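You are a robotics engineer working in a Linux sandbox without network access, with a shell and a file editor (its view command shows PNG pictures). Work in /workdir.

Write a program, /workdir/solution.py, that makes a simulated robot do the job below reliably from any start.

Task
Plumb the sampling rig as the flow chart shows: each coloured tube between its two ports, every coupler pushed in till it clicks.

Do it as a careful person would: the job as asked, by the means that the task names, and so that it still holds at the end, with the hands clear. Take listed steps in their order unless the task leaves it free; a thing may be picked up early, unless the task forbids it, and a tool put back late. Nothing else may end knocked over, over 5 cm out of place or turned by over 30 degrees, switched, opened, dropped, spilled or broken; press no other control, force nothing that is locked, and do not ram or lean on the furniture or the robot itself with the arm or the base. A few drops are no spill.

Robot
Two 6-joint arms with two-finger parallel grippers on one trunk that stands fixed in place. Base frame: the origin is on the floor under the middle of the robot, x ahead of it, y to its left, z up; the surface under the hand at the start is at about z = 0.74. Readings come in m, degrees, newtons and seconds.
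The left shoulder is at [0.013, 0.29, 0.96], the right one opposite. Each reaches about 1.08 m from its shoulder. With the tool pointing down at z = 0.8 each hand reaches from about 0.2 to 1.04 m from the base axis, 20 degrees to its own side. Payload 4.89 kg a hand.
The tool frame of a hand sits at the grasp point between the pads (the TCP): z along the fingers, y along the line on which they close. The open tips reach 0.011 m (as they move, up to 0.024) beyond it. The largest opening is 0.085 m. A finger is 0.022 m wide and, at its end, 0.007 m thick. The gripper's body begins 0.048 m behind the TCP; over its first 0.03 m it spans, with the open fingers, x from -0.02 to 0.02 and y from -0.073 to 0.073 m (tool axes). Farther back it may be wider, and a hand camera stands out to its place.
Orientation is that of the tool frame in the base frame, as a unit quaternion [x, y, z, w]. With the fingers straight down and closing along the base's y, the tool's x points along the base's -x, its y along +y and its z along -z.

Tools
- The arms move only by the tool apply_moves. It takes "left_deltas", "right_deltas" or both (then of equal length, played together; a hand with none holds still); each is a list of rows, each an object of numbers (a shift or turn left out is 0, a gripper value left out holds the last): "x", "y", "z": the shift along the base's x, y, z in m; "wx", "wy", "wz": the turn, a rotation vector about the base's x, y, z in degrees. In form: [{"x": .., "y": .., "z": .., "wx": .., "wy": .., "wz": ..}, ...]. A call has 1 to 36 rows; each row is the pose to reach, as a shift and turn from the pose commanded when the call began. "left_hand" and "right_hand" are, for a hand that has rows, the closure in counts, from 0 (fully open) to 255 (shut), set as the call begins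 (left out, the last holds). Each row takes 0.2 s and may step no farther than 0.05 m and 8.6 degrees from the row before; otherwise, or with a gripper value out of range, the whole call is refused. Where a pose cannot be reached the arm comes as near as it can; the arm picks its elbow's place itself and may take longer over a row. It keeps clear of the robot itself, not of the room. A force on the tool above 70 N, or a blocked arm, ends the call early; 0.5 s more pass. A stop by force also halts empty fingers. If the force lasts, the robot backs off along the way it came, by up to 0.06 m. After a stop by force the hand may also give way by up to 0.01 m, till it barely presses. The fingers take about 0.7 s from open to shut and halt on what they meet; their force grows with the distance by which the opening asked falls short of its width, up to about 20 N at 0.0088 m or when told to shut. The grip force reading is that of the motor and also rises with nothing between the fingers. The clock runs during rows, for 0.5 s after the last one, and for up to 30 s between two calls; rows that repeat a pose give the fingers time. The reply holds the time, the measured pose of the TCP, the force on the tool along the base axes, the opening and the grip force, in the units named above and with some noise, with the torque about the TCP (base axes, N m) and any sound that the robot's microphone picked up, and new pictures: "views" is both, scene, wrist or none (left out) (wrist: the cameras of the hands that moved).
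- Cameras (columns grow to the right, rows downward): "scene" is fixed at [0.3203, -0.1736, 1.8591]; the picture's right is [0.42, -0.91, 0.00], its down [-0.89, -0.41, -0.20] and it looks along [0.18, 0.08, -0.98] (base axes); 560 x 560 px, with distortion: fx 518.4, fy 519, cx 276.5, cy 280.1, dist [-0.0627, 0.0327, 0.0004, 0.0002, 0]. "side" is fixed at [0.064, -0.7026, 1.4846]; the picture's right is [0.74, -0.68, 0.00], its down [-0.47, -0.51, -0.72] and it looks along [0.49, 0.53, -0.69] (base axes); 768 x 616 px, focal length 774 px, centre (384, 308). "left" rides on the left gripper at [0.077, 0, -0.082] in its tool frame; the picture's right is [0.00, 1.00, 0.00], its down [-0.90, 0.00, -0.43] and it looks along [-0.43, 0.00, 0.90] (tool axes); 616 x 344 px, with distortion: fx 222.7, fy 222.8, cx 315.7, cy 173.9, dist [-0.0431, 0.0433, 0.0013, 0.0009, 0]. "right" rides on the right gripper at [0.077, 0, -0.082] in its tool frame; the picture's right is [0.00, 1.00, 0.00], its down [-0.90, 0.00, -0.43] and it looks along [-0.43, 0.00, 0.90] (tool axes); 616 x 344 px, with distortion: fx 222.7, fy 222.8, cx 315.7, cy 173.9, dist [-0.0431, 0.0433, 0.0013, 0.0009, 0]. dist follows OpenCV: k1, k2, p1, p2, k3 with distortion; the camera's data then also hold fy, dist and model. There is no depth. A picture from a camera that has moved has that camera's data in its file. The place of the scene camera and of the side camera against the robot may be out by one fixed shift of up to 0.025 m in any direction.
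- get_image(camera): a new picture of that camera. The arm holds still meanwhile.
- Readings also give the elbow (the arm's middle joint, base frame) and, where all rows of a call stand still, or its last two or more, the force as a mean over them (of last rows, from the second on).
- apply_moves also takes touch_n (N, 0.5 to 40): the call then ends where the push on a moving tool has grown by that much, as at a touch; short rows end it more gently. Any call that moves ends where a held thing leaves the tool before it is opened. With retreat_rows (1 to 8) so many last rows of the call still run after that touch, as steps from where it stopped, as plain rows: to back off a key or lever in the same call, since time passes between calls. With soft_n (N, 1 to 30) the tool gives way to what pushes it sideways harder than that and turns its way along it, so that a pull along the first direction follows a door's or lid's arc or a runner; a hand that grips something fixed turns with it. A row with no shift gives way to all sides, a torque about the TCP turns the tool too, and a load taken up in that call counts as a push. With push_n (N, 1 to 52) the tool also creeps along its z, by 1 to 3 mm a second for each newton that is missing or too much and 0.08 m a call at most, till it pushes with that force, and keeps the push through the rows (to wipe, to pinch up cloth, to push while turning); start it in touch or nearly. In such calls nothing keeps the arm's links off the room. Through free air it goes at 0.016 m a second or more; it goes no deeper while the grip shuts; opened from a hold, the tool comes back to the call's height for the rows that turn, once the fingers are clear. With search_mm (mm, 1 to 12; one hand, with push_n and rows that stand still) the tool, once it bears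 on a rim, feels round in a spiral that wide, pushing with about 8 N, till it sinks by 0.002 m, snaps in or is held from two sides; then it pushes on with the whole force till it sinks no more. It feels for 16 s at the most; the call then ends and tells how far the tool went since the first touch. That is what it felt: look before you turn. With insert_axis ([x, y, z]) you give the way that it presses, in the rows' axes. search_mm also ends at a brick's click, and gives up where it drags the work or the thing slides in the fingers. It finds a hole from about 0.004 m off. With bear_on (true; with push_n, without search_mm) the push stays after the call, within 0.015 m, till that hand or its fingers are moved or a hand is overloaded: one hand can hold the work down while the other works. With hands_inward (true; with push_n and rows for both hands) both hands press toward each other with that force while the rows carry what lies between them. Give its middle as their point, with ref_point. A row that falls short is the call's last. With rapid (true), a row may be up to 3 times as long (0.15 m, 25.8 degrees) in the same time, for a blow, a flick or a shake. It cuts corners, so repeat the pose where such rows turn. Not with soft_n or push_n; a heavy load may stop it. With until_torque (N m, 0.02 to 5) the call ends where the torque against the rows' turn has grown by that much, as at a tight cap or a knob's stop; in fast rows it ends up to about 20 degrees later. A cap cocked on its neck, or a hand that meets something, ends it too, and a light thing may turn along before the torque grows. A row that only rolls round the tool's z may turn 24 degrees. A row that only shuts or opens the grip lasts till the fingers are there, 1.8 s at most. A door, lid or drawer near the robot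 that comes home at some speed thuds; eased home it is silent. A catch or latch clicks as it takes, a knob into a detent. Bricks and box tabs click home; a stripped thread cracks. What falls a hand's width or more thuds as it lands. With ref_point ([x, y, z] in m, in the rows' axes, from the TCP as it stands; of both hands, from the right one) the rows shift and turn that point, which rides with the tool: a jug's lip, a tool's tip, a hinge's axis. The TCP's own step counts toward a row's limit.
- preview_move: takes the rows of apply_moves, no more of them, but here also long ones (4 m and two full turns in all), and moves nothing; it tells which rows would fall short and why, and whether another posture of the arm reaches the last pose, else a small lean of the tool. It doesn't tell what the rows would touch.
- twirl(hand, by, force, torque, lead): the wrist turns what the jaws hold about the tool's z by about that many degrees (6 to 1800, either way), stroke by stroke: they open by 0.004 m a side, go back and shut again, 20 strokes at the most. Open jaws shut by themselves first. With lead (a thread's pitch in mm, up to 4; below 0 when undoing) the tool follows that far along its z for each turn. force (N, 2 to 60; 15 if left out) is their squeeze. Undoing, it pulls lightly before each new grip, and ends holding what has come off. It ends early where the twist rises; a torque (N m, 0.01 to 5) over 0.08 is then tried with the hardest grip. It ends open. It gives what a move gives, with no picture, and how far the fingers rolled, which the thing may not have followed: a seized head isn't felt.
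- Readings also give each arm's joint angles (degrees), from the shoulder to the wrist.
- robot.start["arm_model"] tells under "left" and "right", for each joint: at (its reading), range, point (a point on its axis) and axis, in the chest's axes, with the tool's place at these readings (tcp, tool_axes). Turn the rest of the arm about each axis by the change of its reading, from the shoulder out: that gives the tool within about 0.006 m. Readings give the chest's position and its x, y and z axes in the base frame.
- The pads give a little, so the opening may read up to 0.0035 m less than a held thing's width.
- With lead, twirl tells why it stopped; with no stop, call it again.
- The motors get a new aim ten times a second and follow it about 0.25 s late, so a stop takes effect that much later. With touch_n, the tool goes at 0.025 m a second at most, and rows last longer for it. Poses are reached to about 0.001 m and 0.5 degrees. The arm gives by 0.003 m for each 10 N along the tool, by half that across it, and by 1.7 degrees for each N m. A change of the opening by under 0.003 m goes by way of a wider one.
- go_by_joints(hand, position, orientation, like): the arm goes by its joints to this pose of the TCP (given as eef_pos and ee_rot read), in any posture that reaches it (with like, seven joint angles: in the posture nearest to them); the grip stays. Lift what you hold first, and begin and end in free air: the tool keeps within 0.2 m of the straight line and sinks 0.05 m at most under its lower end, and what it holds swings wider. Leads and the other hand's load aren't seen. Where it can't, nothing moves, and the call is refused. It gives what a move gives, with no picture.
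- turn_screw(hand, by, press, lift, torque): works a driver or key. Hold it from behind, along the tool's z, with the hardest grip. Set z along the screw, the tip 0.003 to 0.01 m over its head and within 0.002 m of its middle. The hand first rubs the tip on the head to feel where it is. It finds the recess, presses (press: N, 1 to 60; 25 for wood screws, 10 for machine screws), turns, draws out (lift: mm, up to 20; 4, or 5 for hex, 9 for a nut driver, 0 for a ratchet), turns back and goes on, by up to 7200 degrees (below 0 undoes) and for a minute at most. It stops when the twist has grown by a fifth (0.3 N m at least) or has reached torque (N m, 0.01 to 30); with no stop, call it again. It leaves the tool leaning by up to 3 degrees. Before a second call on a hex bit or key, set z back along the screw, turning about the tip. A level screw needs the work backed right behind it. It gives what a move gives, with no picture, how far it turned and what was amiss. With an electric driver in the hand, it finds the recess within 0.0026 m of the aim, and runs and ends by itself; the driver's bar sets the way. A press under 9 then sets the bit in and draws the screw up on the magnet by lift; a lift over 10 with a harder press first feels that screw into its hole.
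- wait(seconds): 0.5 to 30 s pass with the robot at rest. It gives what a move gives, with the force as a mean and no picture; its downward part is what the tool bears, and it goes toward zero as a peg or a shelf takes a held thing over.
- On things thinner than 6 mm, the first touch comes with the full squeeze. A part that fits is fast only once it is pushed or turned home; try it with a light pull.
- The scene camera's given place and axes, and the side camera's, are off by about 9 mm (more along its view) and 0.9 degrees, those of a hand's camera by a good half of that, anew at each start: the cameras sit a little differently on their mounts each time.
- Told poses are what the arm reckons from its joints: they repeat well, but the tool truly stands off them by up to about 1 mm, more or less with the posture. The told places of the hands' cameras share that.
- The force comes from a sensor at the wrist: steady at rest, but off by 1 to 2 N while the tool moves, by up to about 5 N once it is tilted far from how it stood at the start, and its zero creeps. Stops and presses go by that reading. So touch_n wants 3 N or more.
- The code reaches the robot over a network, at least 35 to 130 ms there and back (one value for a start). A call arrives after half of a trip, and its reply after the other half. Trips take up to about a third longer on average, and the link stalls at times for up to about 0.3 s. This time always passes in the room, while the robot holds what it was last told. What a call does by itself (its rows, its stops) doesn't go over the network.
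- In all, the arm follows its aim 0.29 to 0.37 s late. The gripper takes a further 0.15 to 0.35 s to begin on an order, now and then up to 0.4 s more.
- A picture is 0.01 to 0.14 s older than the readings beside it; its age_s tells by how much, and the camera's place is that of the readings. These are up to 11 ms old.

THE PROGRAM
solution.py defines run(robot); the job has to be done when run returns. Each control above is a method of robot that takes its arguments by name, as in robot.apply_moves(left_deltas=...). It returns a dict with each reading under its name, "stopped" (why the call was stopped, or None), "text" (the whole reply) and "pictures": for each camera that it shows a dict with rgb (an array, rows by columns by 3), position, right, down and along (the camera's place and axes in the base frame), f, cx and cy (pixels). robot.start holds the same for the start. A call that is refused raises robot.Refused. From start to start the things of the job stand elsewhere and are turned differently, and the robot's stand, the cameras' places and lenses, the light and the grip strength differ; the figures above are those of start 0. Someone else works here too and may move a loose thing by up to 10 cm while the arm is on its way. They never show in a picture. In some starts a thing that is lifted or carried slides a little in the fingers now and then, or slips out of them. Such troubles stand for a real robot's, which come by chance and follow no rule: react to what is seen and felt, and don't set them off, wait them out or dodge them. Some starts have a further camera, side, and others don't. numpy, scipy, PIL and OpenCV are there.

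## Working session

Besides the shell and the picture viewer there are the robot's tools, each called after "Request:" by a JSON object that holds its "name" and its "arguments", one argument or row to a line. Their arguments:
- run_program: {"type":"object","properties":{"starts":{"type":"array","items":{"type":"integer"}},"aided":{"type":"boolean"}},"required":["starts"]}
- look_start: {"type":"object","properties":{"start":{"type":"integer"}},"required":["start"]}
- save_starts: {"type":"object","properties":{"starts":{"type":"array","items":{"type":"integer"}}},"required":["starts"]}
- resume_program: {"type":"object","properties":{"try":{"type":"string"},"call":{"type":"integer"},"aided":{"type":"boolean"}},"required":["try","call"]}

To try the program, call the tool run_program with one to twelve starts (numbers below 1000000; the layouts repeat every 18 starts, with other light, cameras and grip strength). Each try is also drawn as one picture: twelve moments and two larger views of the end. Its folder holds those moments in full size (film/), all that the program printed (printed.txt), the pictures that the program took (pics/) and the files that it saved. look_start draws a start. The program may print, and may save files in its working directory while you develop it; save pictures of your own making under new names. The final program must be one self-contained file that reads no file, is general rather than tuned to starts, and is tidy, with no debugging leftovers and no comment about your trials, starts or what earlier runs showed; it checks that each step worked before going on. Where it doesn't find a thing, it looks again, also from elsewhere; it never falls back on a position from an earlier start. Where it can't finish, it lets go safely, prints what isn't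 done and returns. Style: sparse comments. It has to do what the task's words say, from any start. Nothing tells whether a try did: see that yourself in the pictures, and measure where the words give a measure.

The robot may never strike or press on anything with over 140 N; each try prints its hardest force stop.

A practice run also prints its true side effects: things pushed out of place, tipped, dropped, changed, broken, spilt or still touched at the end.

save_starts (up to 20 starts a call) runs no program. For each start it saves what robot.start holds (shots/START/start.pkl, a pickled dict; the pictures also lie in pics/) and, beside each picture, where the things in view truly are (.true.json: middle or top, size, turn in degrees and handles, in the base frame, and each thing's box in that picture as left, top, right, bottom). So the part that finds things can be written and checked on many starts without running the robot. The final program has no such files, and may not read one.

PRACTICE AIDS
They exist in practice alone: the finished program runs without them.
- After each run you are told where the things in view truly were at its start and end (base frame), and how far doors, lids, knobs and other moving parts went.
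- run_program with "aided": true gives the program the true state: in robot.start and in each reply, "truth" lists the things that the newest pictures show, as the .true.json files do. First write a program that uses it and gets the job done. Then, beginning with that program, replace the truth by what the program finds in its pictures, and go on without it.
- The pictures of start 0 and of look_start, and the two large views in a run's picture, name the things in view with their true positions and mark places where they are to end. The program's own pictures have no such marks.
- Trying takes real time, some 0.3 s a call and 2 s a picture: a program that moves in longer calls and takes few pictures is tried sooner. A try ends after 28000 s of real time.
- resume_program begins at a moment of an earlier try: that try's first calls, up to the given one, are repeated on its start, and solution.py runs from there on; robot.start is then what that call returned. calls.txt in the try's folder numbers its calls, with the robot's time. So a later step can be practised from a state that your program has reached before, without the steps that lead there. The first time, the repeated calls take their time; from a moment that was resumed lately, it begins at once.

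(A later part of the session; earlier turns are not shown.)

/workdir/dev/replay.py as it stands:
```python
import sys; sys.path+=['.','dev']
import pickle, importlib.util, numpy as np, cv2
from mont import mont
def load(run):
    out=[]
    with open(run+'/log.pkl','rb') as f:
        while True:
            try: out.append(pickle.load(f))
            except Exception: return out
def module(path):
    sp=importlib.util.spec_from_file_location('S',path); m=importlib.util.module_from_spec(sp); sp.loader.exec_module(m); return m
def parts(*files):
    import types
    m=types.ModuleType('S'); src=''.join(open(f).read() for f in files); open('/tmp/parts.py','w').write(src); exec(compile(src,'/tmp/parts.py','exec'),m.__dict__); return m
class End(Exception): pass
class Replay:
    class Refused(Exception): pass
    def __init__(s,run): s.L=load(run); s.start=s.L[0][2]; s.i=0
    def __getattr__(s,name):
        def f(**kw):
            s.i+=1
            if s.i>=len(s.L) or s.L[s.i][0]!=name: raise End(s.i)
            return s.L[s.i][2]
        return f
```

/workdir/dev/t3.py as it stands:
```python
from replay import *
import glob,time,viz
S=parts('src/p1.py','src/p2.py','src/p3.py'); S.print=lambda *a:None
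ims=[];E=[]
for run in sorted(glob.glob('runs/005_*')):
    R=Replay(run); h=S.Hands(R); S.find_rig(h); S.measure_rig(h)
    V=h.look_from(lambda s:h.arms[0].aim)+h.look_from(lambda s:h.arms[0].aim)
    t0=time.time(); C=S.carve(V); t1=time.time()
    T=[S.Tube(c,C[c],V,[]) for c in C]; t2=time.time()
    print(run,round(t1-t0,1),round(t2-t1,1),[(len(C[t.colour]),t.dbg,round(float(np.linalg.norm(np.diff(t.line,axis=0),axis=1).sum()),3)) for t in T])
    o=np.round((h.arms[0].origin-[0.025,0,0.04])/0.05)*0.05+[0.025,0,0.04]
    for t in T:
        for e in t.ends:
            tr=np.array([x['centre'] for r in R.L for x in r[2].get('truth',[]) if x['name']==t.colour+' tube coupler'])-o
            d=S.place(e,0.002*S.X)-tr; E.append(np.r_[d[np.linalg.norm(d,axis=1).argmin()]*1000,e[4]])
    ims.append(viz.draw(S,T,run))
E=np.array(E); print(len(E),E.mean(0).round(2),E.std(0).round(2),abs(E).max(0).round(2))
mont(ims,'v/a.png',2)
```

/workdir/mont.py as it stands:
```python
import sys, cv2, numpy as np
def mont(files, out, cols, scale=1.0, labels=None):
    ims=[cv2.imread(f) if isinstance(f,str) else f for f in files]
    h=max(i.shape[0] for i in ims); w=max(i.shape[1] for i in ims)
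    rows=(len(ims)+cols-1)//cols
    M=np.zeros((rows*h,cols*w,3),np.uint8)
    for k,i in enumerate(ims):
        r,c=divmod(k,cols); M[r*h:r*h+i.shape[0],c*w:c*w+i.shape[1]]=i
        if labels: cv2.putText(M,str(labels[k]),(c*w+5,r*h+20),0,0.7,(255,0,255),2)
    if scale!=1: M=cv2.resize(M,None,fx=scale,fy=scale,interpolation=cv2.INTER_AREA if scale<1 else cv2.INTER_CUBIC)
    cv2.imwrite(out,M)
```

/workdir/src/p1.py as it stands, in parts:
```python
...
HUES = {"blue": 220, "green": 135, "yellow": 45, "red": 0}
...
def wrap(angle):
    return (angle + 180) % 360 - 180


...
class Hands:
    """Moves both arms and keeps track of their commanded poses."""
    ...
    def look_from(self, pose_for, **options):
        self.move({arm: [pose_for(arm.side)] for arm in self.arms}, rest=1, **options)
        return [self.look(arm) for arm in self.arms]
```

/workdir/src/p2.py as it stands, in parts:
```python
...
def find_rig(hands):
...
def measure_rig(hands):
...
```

View /workdir/start0/pics/000_side.png

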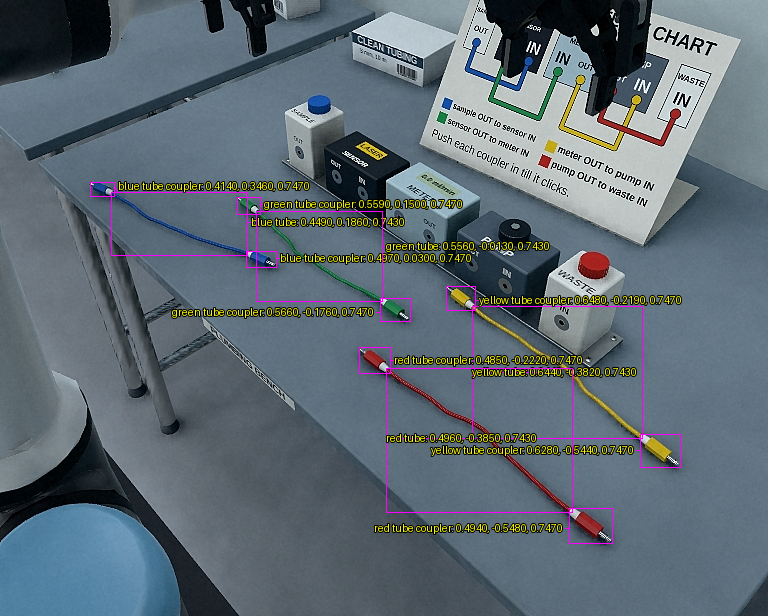

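```bash
cd /workdir && python dev/t3.py 2>&1 | tail -15
```

```text
runs/005_start1 1.3 3.1 [(1192, [(171, 0.02), (164, 0.019)], 0.278), (545, [(156, 0.024), (137, 0.016)], 0.0), (1667, [(181, 0.015), (175, 0.017)], 0.279), (1754, [(178, 0.019), (175, 0.007)], 0.28)]
runs/005_start10 1.3 2.8 [(1095, [(169, 0.018), (164, 0.018)], 0.278), (564, [(170, 0.021), (109, 0.015)], 0.0), (2590, [(185, 0.017), (183, 0.013)], 0.28), (1518, [(176, 0.009), (172, 0.014)], 0.28)]
runs/005_start11 1.2 3.2 [(1519, [(173, 0.012), (173, 0.019)], 0.279), (819, [(167, 0.017), (157, 0.02)], 0.28), (2421, [(190, 0.025), (110, 0.021)], 0.281), (1731, [(178, 0.009), (175, 0.018)], 0.281)]
runs/005_start12 1.2 2.9 [(2226, [(178, 0.017), (150, 0.034)], 0.28), (717, [(169, 0.023), (165, 0.019)], 0.279), (2811, [(186, 0.011), (185, 0.025)], 0.282), (1668, [(180, 0.008), (179, 0.024)], 0.281)]
runs/005_start13 1.3 2.8 [(1178, [(166, 0.016), (99, 0.034)], 0.279), (503, [(165, 0.019), (88, 0.028)], 0.0), (775, [(167, 0.014)], 0.053), (1977, [(184, 0.015), (172, 0.01)], 0.281)]
runs/005_start16 1.3 3.5 [(927, [(172, 0.023), (162, 0.019)], 0.279), (479, [(155, 0.014), (124, 0.026)], 0.0), (1352, [(179, 0.016), (117, 0.057), (73, 0.129)], 0.302), (1432, [(175, 0.013), (172, 0.008)], 0.28)]
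runs/005_start17 1.3 3.2 [(1059, [(173, 0.022), (160, 0.021)], 0.28), (589, [(160, 0.024), (152, 0.021)], 0.0), (2296, [(182, 0.011), (180, 0.02)], 0.285), (1692, [(177, 0.01), (172, 0.017)], 0.28)]
runs/005_start2 1.3 3.1 [(864, [(163, 0.019), (155, 0.029)], 0.279), (423, [(140, 0.025), (109, 0.019)], 0.0), (1164, [(170, 0.01), (160, 0.024)], 0.279), (1292, [(170, 0.017), (169, 0.007)], 0.28)]
runs/005_start3 1.2 3.0 [(1078, [(174, 0.019), (168, 0.017)], 0.278), (561, [(160, 0.015), (145, 0.019)], 0.0), (1796, [(185, 0.017), (180, 0.012)], 0.279), (2368, [(184, 0.015), (181, 0.009)], 0.288)]
runs/005_start4 1.2 3.2 [(1615, [(174, 0.02), (174, 0.018)], 0.278), (860, [(178, 0.024), (158, 0.022)], 0.279), (1878, [(185, 0.009), (183, 0.014)], 0.28), (1612, [(177, 0.014), (174, 0.01)], 0.28)]
runs/005_start7 1.2 3.0 [(1315, [(172, 0.014), (171, 0.016)], 0.277), (734, [(175, 0.029), (115, 0.025)], 0.278), (1779, [(179, 0.009), (175, 0.018)], 0.279), (1878, [(179, 0.014), (176, 0.009)], 0.281)]
runs/005_start8 1.2 2.7 [(1028, [(163, 0.022), (158, 0.018)], 0.279), (835, [(166, 0.014), (98, 0.034)], 0.28), (1582, [(174, 0.009), (173, 0.013)], 0.281), (1678, [(175, 0.009), (170, 0.014)], 0.28)]
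95 [ 0.07 -0.2  -0.13  0.4 ] [0.53 1.07 1.08 2.27] [1.77 7.51 4.69 8.22]
```

View /workdir/v/a.png

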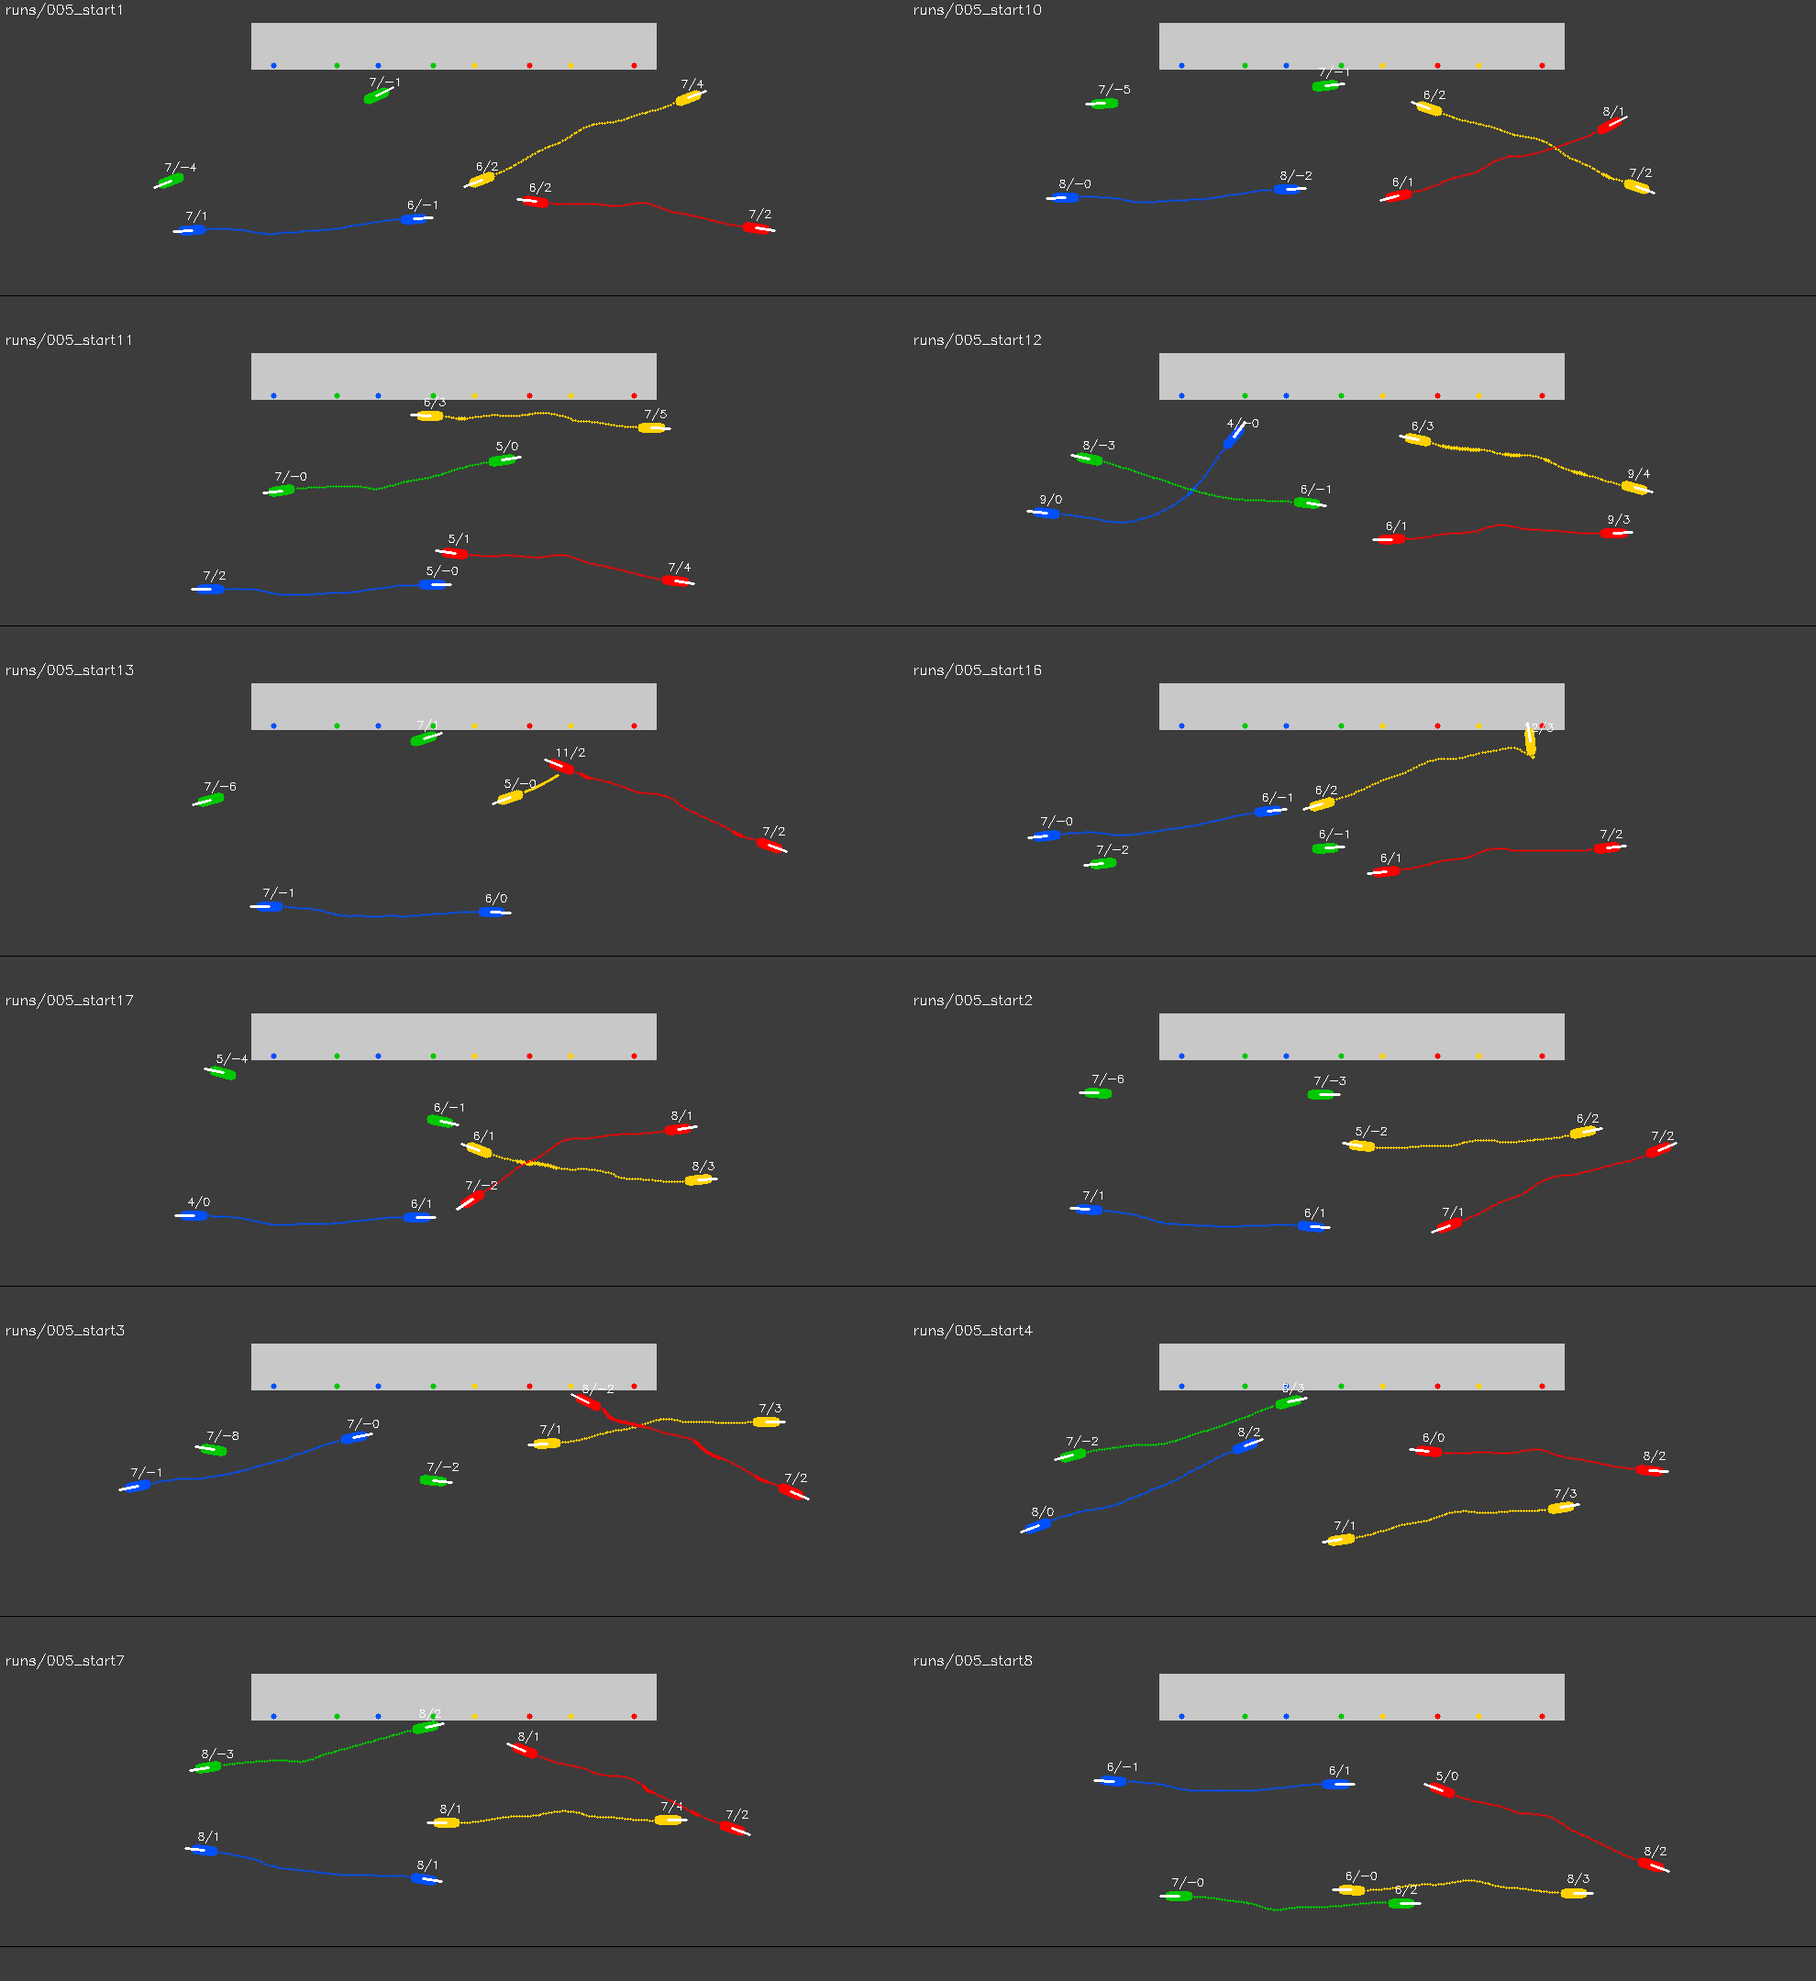

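```bash
cd /workdir && cat > dev/t4.py <<'E'
from replay import *
import glob,time,viz
S=parts('src/p1.py','src/p2.py','src/p3.py'); S.print=lambda *a:None
ims=[]
for run in sorted(glob.glob('runs/005_*')):
    R=Replay(run); h=S.Hands(R); S.find_rig(h); S.measure_rig(h)
    V=h.look_from(lambda s:h.arms[0].aim)+h.look_from(lambda s:h.arms[0].aim)
    out=[]
    for v in V[:2]:
        im=v.rgb.astype(np.float32); g=np.median(im[v.clear>0],axis=0)+1
        H,Sa,Va=cv2.split(cv2.cvtColor(im/g,cv2.COLOR_RGB2HSV))
        s=''
        for c in S.CHART:
            m=cv2.erode(((v.colour[c]>0.4)&(v.clear>0)).astype(np.uint8),np.ones((2,2)))>0
            if m.sum()>30: s+=' %s h%3.0f±%.0f s%.2f v%.2f'%(c[0],S.HUES[c]+np.median(S.wrap(H[m]-S.HUES[c])),np.std(S.wrap(H[m]-S.HUES[c])),np.median(Sa[m]),np.median(Va[m]))
        print(run[-7:],g.round(),s)
    if run.endswith(('t13','t2')): ims+=[v.rgb[...,::-1] for v in V]
mont(ims,'v/a.png',2)
E
python dev/t4.py
```

```text
_start1 [138. 146. 148.]  b h219±6 s0.59 v0.99 g h130±3 s0.46 v0.88 y h 42±1 s0.69 v1.31 r h  3±1 s0.72 v1.17
_start1 [115. 123. 124.]  b h215±2 s0.75 v1.07 g h136±2 s0.64 v0.88 y h 43±2 s0.77 v1.57 r h  4±1 s0.72 v1.26
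start10 [122. 132. 132.]  b h218±3 s0.59 v0.99 g h132±3 s0.50 v0.86 y h 42±2 s0.70 v1.37 r h  3±1 s0.73 v1.15
start10 [120. 131. 136.]  b h217±1 s0.69 v1.10 g h136±2 s0.59 v0.87 y h 43±2 s0.76 v1.55 r h  3±2 s0.68 v1.22
start11 [128. 126. 124.]  b h216±2 s0.71 v1.06 g h132±3 s0.55 v0.89 y h 43±1 s0.70 v1.31 r h  4±1 s0.78 v1.21
start11 [102. 107. 108.]  b h215±1 s0.81 v1.08 g h134±3 s0.54 v0.90 y h 43±2 s0.79 v1.45 r h  4±1 s0.73 v1.30
start12 [110. 121. 131.]  b h213±7 s0.67 v0.78 g h136±4 s0.53 v0.88 y h 42±1 s0.71 v1.39 r h  2±1 s0.77 v1.18
start12 [110. 117. 124.]  b h215±5 s0.74 v0.93 g h138±4 s0.62 v0.91 y h 42±2 s0.80 v1.55 r h  2±1 s0.62 v1.30
start13 [190. 201. 208.]  b h217±5 s0.66 v1.01 g h133±4 s0.45 v0.81 y h 44±4 s0.68 v1.18 r h  3±2 s0.78 v1.03
start13 [150. 151. 157.]  b h217±3 s0.70 v1.00 g h135±2 s0.54 v0.80 y h 42±2 s0.65 v1.36 r h  3±1 s0.65 v1.15
start16 [132. 137. 135.]  b h220±2 s0.54 v0.99 g h130±3 s0.51 v0.90 y h 42±2 s0.67 v1.28 r h  4±1 s0.73 v1.12
start16 [127. 131. 126.]  b h217±1 s0.69 v1.06 g h133±2 s0.57 v0.97 y h 43±2 s0.77 v1.51 r h  5±1 s0.65 v1.24
start17 [115. 130. 143.]  b h215±7 s0.65 v0.76 g h136±2 s0.49 v0.87 y h 40±3 s0.69 v1.43 r h  1±4 s0.73 v1.10
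start17 [116. 127. 136.]  b h216±5 s0.75 v1.03 g h139±4 s0.60 v0.91 y h 42±2 s0.74 v1.69 r h  2±2 s0.69 v1.34
_start2 [166. 183. 186.]  b h219±2 s0.57 v1.09 g h129±3 s0.44 v0.86 y h 40±1 s0.55 v1.27 r h  4±1 s0.75 v1.22
_start2 [160. 164. 159.]  b h218±1 s0.66 v1.17 g h132±2 s0.49 v0.90 y h 40±2 s0.57 v1.39 r h  4±1 s0.64 v1.19
_start3 [141. 153. 157.]  b h219±4 s0.56 v0.96 g h133±4 s0.49 v0.88 y h 42±2 s0.72 v1.27 r h  4±1 s0.78 v1.06
_start3 [119. 134. 139.]  b h216±1 s0.70 v0.98 g h135±3 s0.54 v0.87 y h 42±2 s0.72 v1.45 r h  4±2 s0.66 v1.18
_start4 [119. 129. 126.]  b h218±2 s0.64 v0.99 g h132±4 s0.51 v0.86 y h 43±1 s0.75 v1.55 r h  5±1 s0.79 v1.07
_start4 [132. 147. 146.]  b h218±2 s0.70 v1.08 g h133±2 s0.55 v0.84 y h 41±2 s0.68 v1.55 r h  4±1 s0.60 v1.17
_start7 [142. 153. 156.]  b h217±2 s0.67 v1.04 g h134±5 s0.54 v0.79 y h 42±1 s0.68 v1.45 r h  4±1 s0.79 v1.03
_start7 [143. 157. 158.]  b h217±1 s0.69 v1.09 g h134±1 s0.53 v0.83 y h 41±2 s0.67 v1.49 r h  3±1 s0.63 v1.14
_start8 [174. 183. 196.]  b h218±4 s0.57 v0.94 g h135±3 s0.60 v0.93 y h 41±1 s0.62 v1.32 r h  3±1 s0.74 v1.03
_start8 [155. 160. 161.]  b h218±1 s0.60 v0.96 g h134±2 s0.55 v0.93 y h 41±2 s0.59 v1.37 r h  3±1 s0.59 v1.15
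```

View /workdir/v/a.png

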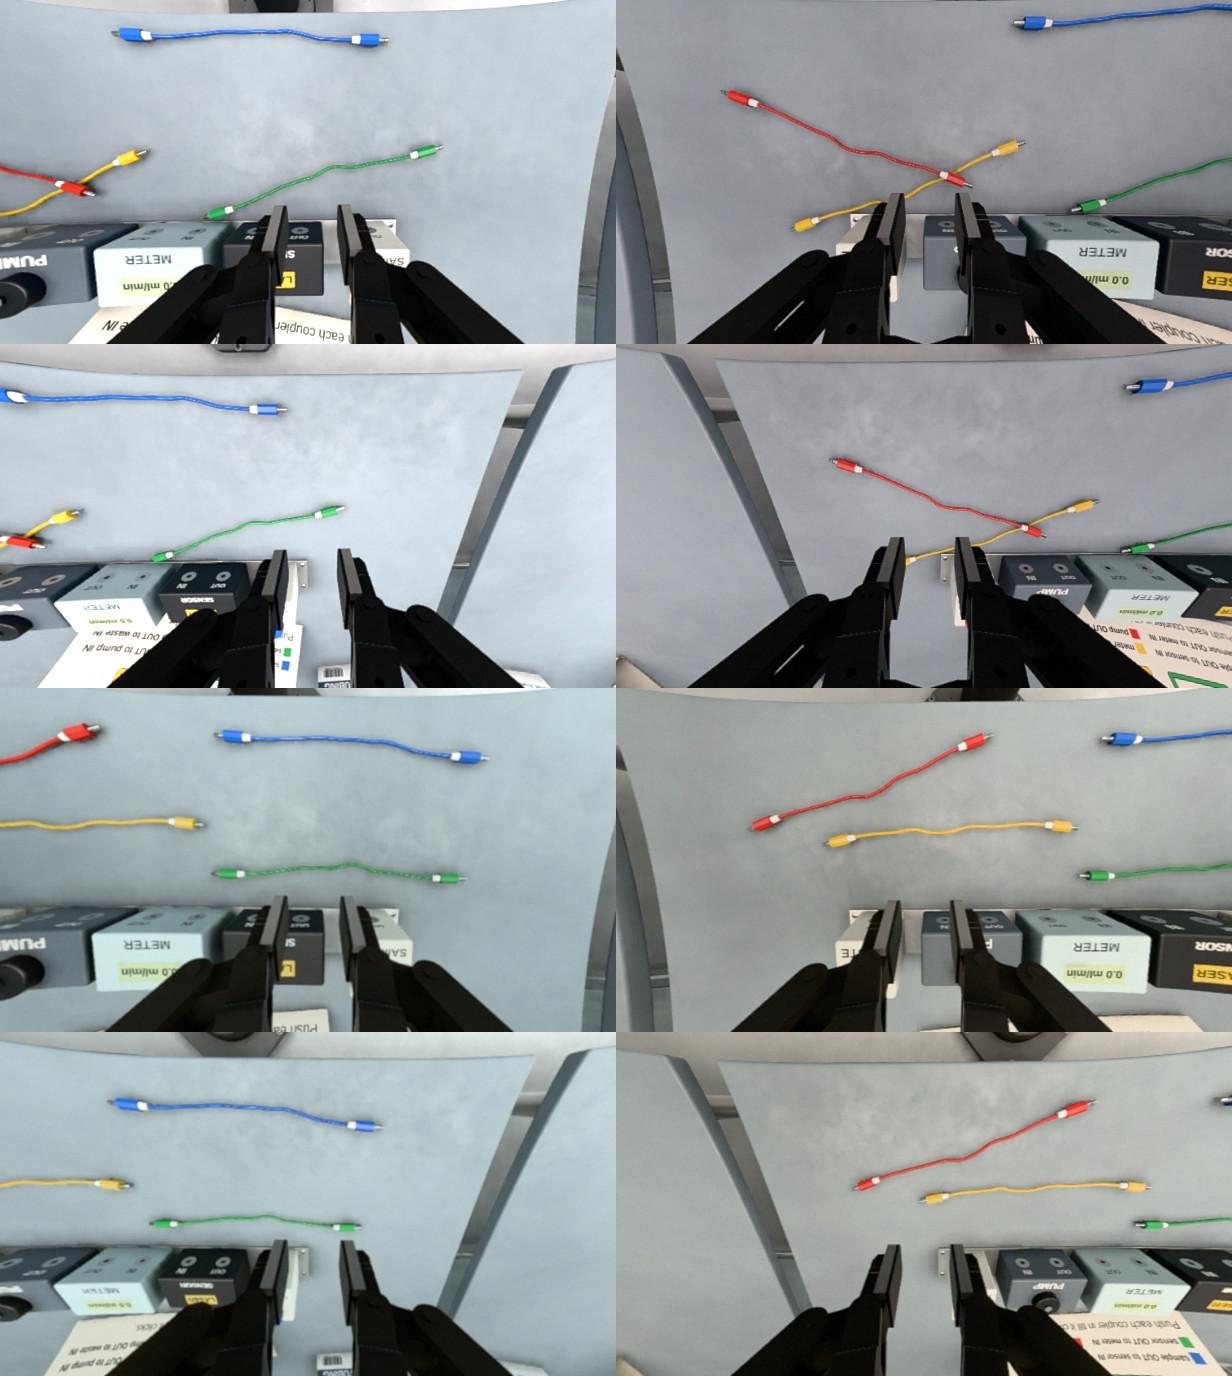

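```bash
cd /workdir && cat > dev/t5.py <<'E'
from replay import *
L=load('runs/004_start0')
print(len(L), type(L[0]))
if len(L)==1: L=L[0]
for i,e in enumerate(L):
    if i<2: print(str(e)[:300])
E
python dev/t5.py; ls runs/004_start0; tail -50 runs/004_start0/printed.txt | cut -c1-220; python - <<'E'
import sys; sys.path+=['dev']
from replay import *
L=load('runs/005_start2'); print(L[1][2]['text'][:1500]); print(L[1][2].keys())
E
```

```text
1 <class 'list'>
('g', {'stopped': None, 'text': 'taken', 'taken': '', 'truth': [{'name': 'blue tube', 'centre': [0.449, 0.186, 0.743], 'corners': [[0.42, 0.323, 0.747], [0.491, 0.053, 0.747], [0.491, 0.053, 0.747], [0.42, 0.323, 0.747]], 'top_z': 0.747}, {'name': 'blue tube coupler', 'centre': [0.414, 0.346, 0.747]
('g', {'stopped': None, 'text': 'taken', 'taken': '', 'truth': [{'name': 'blue tube', 'centre': [0.449, 0.186, 0.743], 'corners': [[0.42, 0.323, 0.747], [0.491, 0.053, 0.747], [0.491, 0.053, 0.747], [0.42, 0.323, 0.747]], 'top_z': 0.747}, {'name': 'blue tube coupler', 'centre': [0.414, 0.346, 0.747]
calls.txt
film
film.png
log.pkl
pics
printed.txt
solution.py
left 128.1 [0.6359 0.162  0.804 ] [0.6358, 0.1619, 0.804] [0.3, 0.1, 0.6] 0.0141 [13.2, 31.5, 0.0, 110.7, 156.8, 93.3, 12.7]
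left 129.8 [0.6429 0.162  0.804 ] [0.642, 0.1623, 0.8039] [0.8, 0.1, -0.3] 0.0141 [13.0, 32.0, 0.0, 109.8, 156.4, 93.3, 12.5]
left 131.1 [0.6449 0.162  0.804 ] [0.6441, 0.1622, 0.8046] [-1.4, -0.5, 1.3] 0.0141 [13.0, 32.1, 0.0, 109.5, 156.2, 93.2, 12.4]
left 132.5 [0.6469 0.162  0.804 ] [0.6457, 0.1621, 0.8046] [-3.4, 0.3, 3.0] 0.0141 [12.9, 32.2, 0.0, 109.2, 156.1, 93.3, 12.4]
left 133.8 [0.6489 0.162  0.804 ] [0.6482, 0.1623, 0.8045] [-2.8, -1.1, 3.1] 0.0141 [12.8, 32.4, 0.0, 108.9, 156.0, 93.2, 12.3]
left 135.3 [0.6359 0.162  0.804 ] [0.6362, 0.1618, 0.8044] [0.7, -0.1, 0.2] 0.0141 [13.2, 31.4, 0.0, 110.7, 156.7, 93.3, 12.7]
===== 0 -2
left 136.5 [0.6359 0.162  0.803 ] [0.6363, 0.1618, 0.8034] [1.0, -0.1, 0.3] 0.0141 [13.2, 31.6, 0.0, 110.7, 156.9, 93.3, 12.7]
left 138.2 [0.6429 0.162  0.803 ] [0.6426, 0.1624, 0.8038] [-0.8, 0.0, 0.5] 0.0141 [13.0, 32.0, 0.0, 109.8, 156.4, 93.3, 12.5]
left 139.5 [0.6449 0.162  0.803 ] [0.6444, 0.162, 0.8042] [-2.2, -0.2, 3.8] 0.0141 [13.0, 32.1, 0.0, 109.5, 156.4, 93.3, 12.4]
left 140.8 [0.6469 0.162  0.803 ] [0.6457, 0.1621, 0.8044] [-3.5, 0.4, 3.5] 0.0141 [12.9, 32.2, 0.0, 109.2, 156.2, 93.3, 12.4]
left 142.1 [0.6489 0.162  0.803 ] [0.6485, 0.1624, 0.8044] [-2.5, -0.8, 2.7] 0.0141 [12.8, 32.5, 0.0, 108.9, 156.0, 93.2, 12.3]
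left 143.6 [0.6359 0.162  0.803 ] [0.6362, 0.1617, 0.8029] [1.3, 0.1, 0.0] 0.0141 [13.2, 31.6, 0.0, 110.7, 156.9, 93.3, 12.6]
===== 0 -3
left 144.7 [0.6359 0.162  0.802 ] [0.6362, 0.1619, 0.8023] [1.1, 0.6, -0.3] 0.0141 [13.2, 31.7, 0.0, 110.8, 157.1, 93.3, 12.6]
left 146.5 [0.6429 0.162  0.802 ] [0.6413, 0.1621, 0.8018] [-3.3, -1.3, 0.6] 0.0141 [13.0, 32.2, 0.0, 109.8, 156.4, 93.1, 12.4]
left 147.8 [0.6449 0.162  0.802 ] [0.6414, 0.1621, 0.8017] [-8.6, -0.4, 2.3] 0.0141 [13.0, 32.2, 0.0, 109.6, 156.0, 93.1, 12.4]
left 149.2 [0.6469 0.162  0.802 ] [0.6416, 0.1621, 0.8016] [-15.3, 0.0, 3.7] 0.0141 [13.0, 32.3, 0.0, 109.4, 155.5, 93.1, 12.4]
left 150.7 [0.6359 0.162  0.802 ] [0.6359, 0.1618, 0.8024] [0.6, -0.1, -0.7] 0.0141 [13.2, 31.6, 0.0, 110.8, 157.1, 93.3, 12.7]
left 151.8 [0.6389 0.165  0.807 ] [0.6393, 0.1649, 0.8074] [0.1, 0.2, 0.1] 0.0141 [12.8, 31.2, 0.0, 110.4, 156.3, 93.2, 12.3]
clock: 159.7
left_eef_pos: [0.6567, 0.1624, 0.8059]
left_ee_rot: [0.005, 0.995, -0.007, 0.101]
left_wrist_force: [-1.3, -0.7, 0.0]
left_mean force: [-6.86, -0.23, 0.9]
left_ft_torque: [-0.05, -0.05, -0.02]
left_opening: 0.0141
left_finger_force: 20.5
left_joint angles: [12.1, 33.0, 0.0, 105.5, 150.0, 91.7, 11.4]
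left_elbow: [0.2848, 0.3649, 1.317]
right_eef_pos: [0.4498, -0.5001, 1.0496]
right_ee_rot: [0.0, 1.0, -0.001, 0.0]
right_wrist_force: [-0.1, -0.5, -0.5]
right_mean force: [-0.51, -0.14, -0.55]
right_ft_torque: [0.06, -0.03, 0.03]
right_opening: 0.0851
right_finger_force: 0.1
right_joint angles: [-31.2, -14.9, 0.0, 116.5, 101.7, 90.1, -31.2]
right_elbow: [-0.0299, -0.357, 1.3711]
left joints allow a turn about the tool's z of: [180.0, -160.0]
the left tool went since the first touch: [0.0149, -0.0026, -0.0016]
chest position: [-0.0002, -0.0002, 0.96]
chest axes: [[1.0, -0.0001, 0.0], [0.0001, 1.0, 0.0], [0.0, 0.0, 1.0]]
heard: snap
stopped in row 3 (left hand): it sank and bears again, or is held from two sides; the commanded pose is now the measured one
{'stopped': 'stopped in row 3 (left hand): it sank and bears again, or is held from two sides; the commanded pose is now the measured one', 'clock': 159.7, 'left_eef_pos': [0.6567, 0.1624, 0.8059], 'left_ee_rot': [0.005,
left 161.1 [0.6547 0.1624 0.8059] [0.6557, 0.1621, 0.8044] [4.6, -2.1, -3.3] 0.0141 [12.7, 33.0, 0.0, 107.5, 154.8, 93.3, 12.0]
{'stopped': None, 'clock': 161.1, 'left_eef_pos': [0.6557, 0.1621, 0.8044], 'left_ee_rot': [0.002, 0.992, 0.001, 0.128], 'left_wrist_force': [4.6, -2.1, -3.3], 'left_mean force': [3.86, -1.99, -2.97], 'left_ft_torque': [
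left 163.8 [0.6547 0.1624 0.8059] [0.6557, 0.162, 0.8044] [0.9, 0.2, 0.6] 0.0319 [12.8, 33.0, 0.0, 107.4, 154.8, 93.4, 12.2]
left 165.1 [0.6447 0.1624 0.8659] [0.6447, 0.1625, 0.866] [-0.3, 0.2, 0.2] 0.0319 [13.0, 25.7, 0.0, 107.3, 147.4, 93.4, 12.4]
clock: 1.5
left_eef_pos: [0.5439, 0.2596, 1.0698]
left_ee_rot: [-0.001, 0.988, -0.002, 0.155]
left_wrist_force: [0.7, 0.5, -0.9]
left_ft_torque: [-0.06, 0.13, -0.02]
left_opening: 0.0288
left_finger_force: 0.1
left_joint angles: [3.6, -7.0, 0.0, 113.7, 124.5, 91.0, 3.5]
left_elbow: [0.0069, 0.4161, 1.382]
right_eef_pos: [0.5434, -0.2604, 1.0698]
right_ee_rot: [0.0, 0.988, -0.001, 0.155]
right_wrist_force: [0.9, -0.2, 0.2]
right_ft_torque: [0.06, 0.1, -0.03]
right_opening: 0.028
right_finger_force: 0.1
right_joint angles: [3.6, -7.1, 0.0, 113.7, 124.4, 91.2, 3.4]
right_elbow: [0.0069, -0.4159, 1.382]
left joints allow a turn about the tool's z of: [170.0, -170.0]
right joints allow a turn about the tool's z of: [170.0, -170.0]
chest position: [-0.0001, 0.0001, 0.96]
chest axes: [[1.0, -0.0001, -0.0001], [0.0001, 1.0, 0.0], [0.0001, 0.0, 1.0]]
dict_keys(['stopped', 'text', 'clock', 'left_eef_pos', 'left_ee_rot', 'left_wrist_force', 'left_ft_torque', 'left_opening', 'left_finger_force', 'left_joint angles', 'left_elbow', 'right_eef_pos', 'right_ee_rot', 'right_wrist_force', 'right_ft_torque', 'right_opening', 'right_finger_force', 'right_joint angles', 'right_elbow', "left joints allow a turn about the tool's z of", "right joints allow a turn about the tool's z of", 'chest position', 'chest axes', 'truth', 'pictures'])
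```

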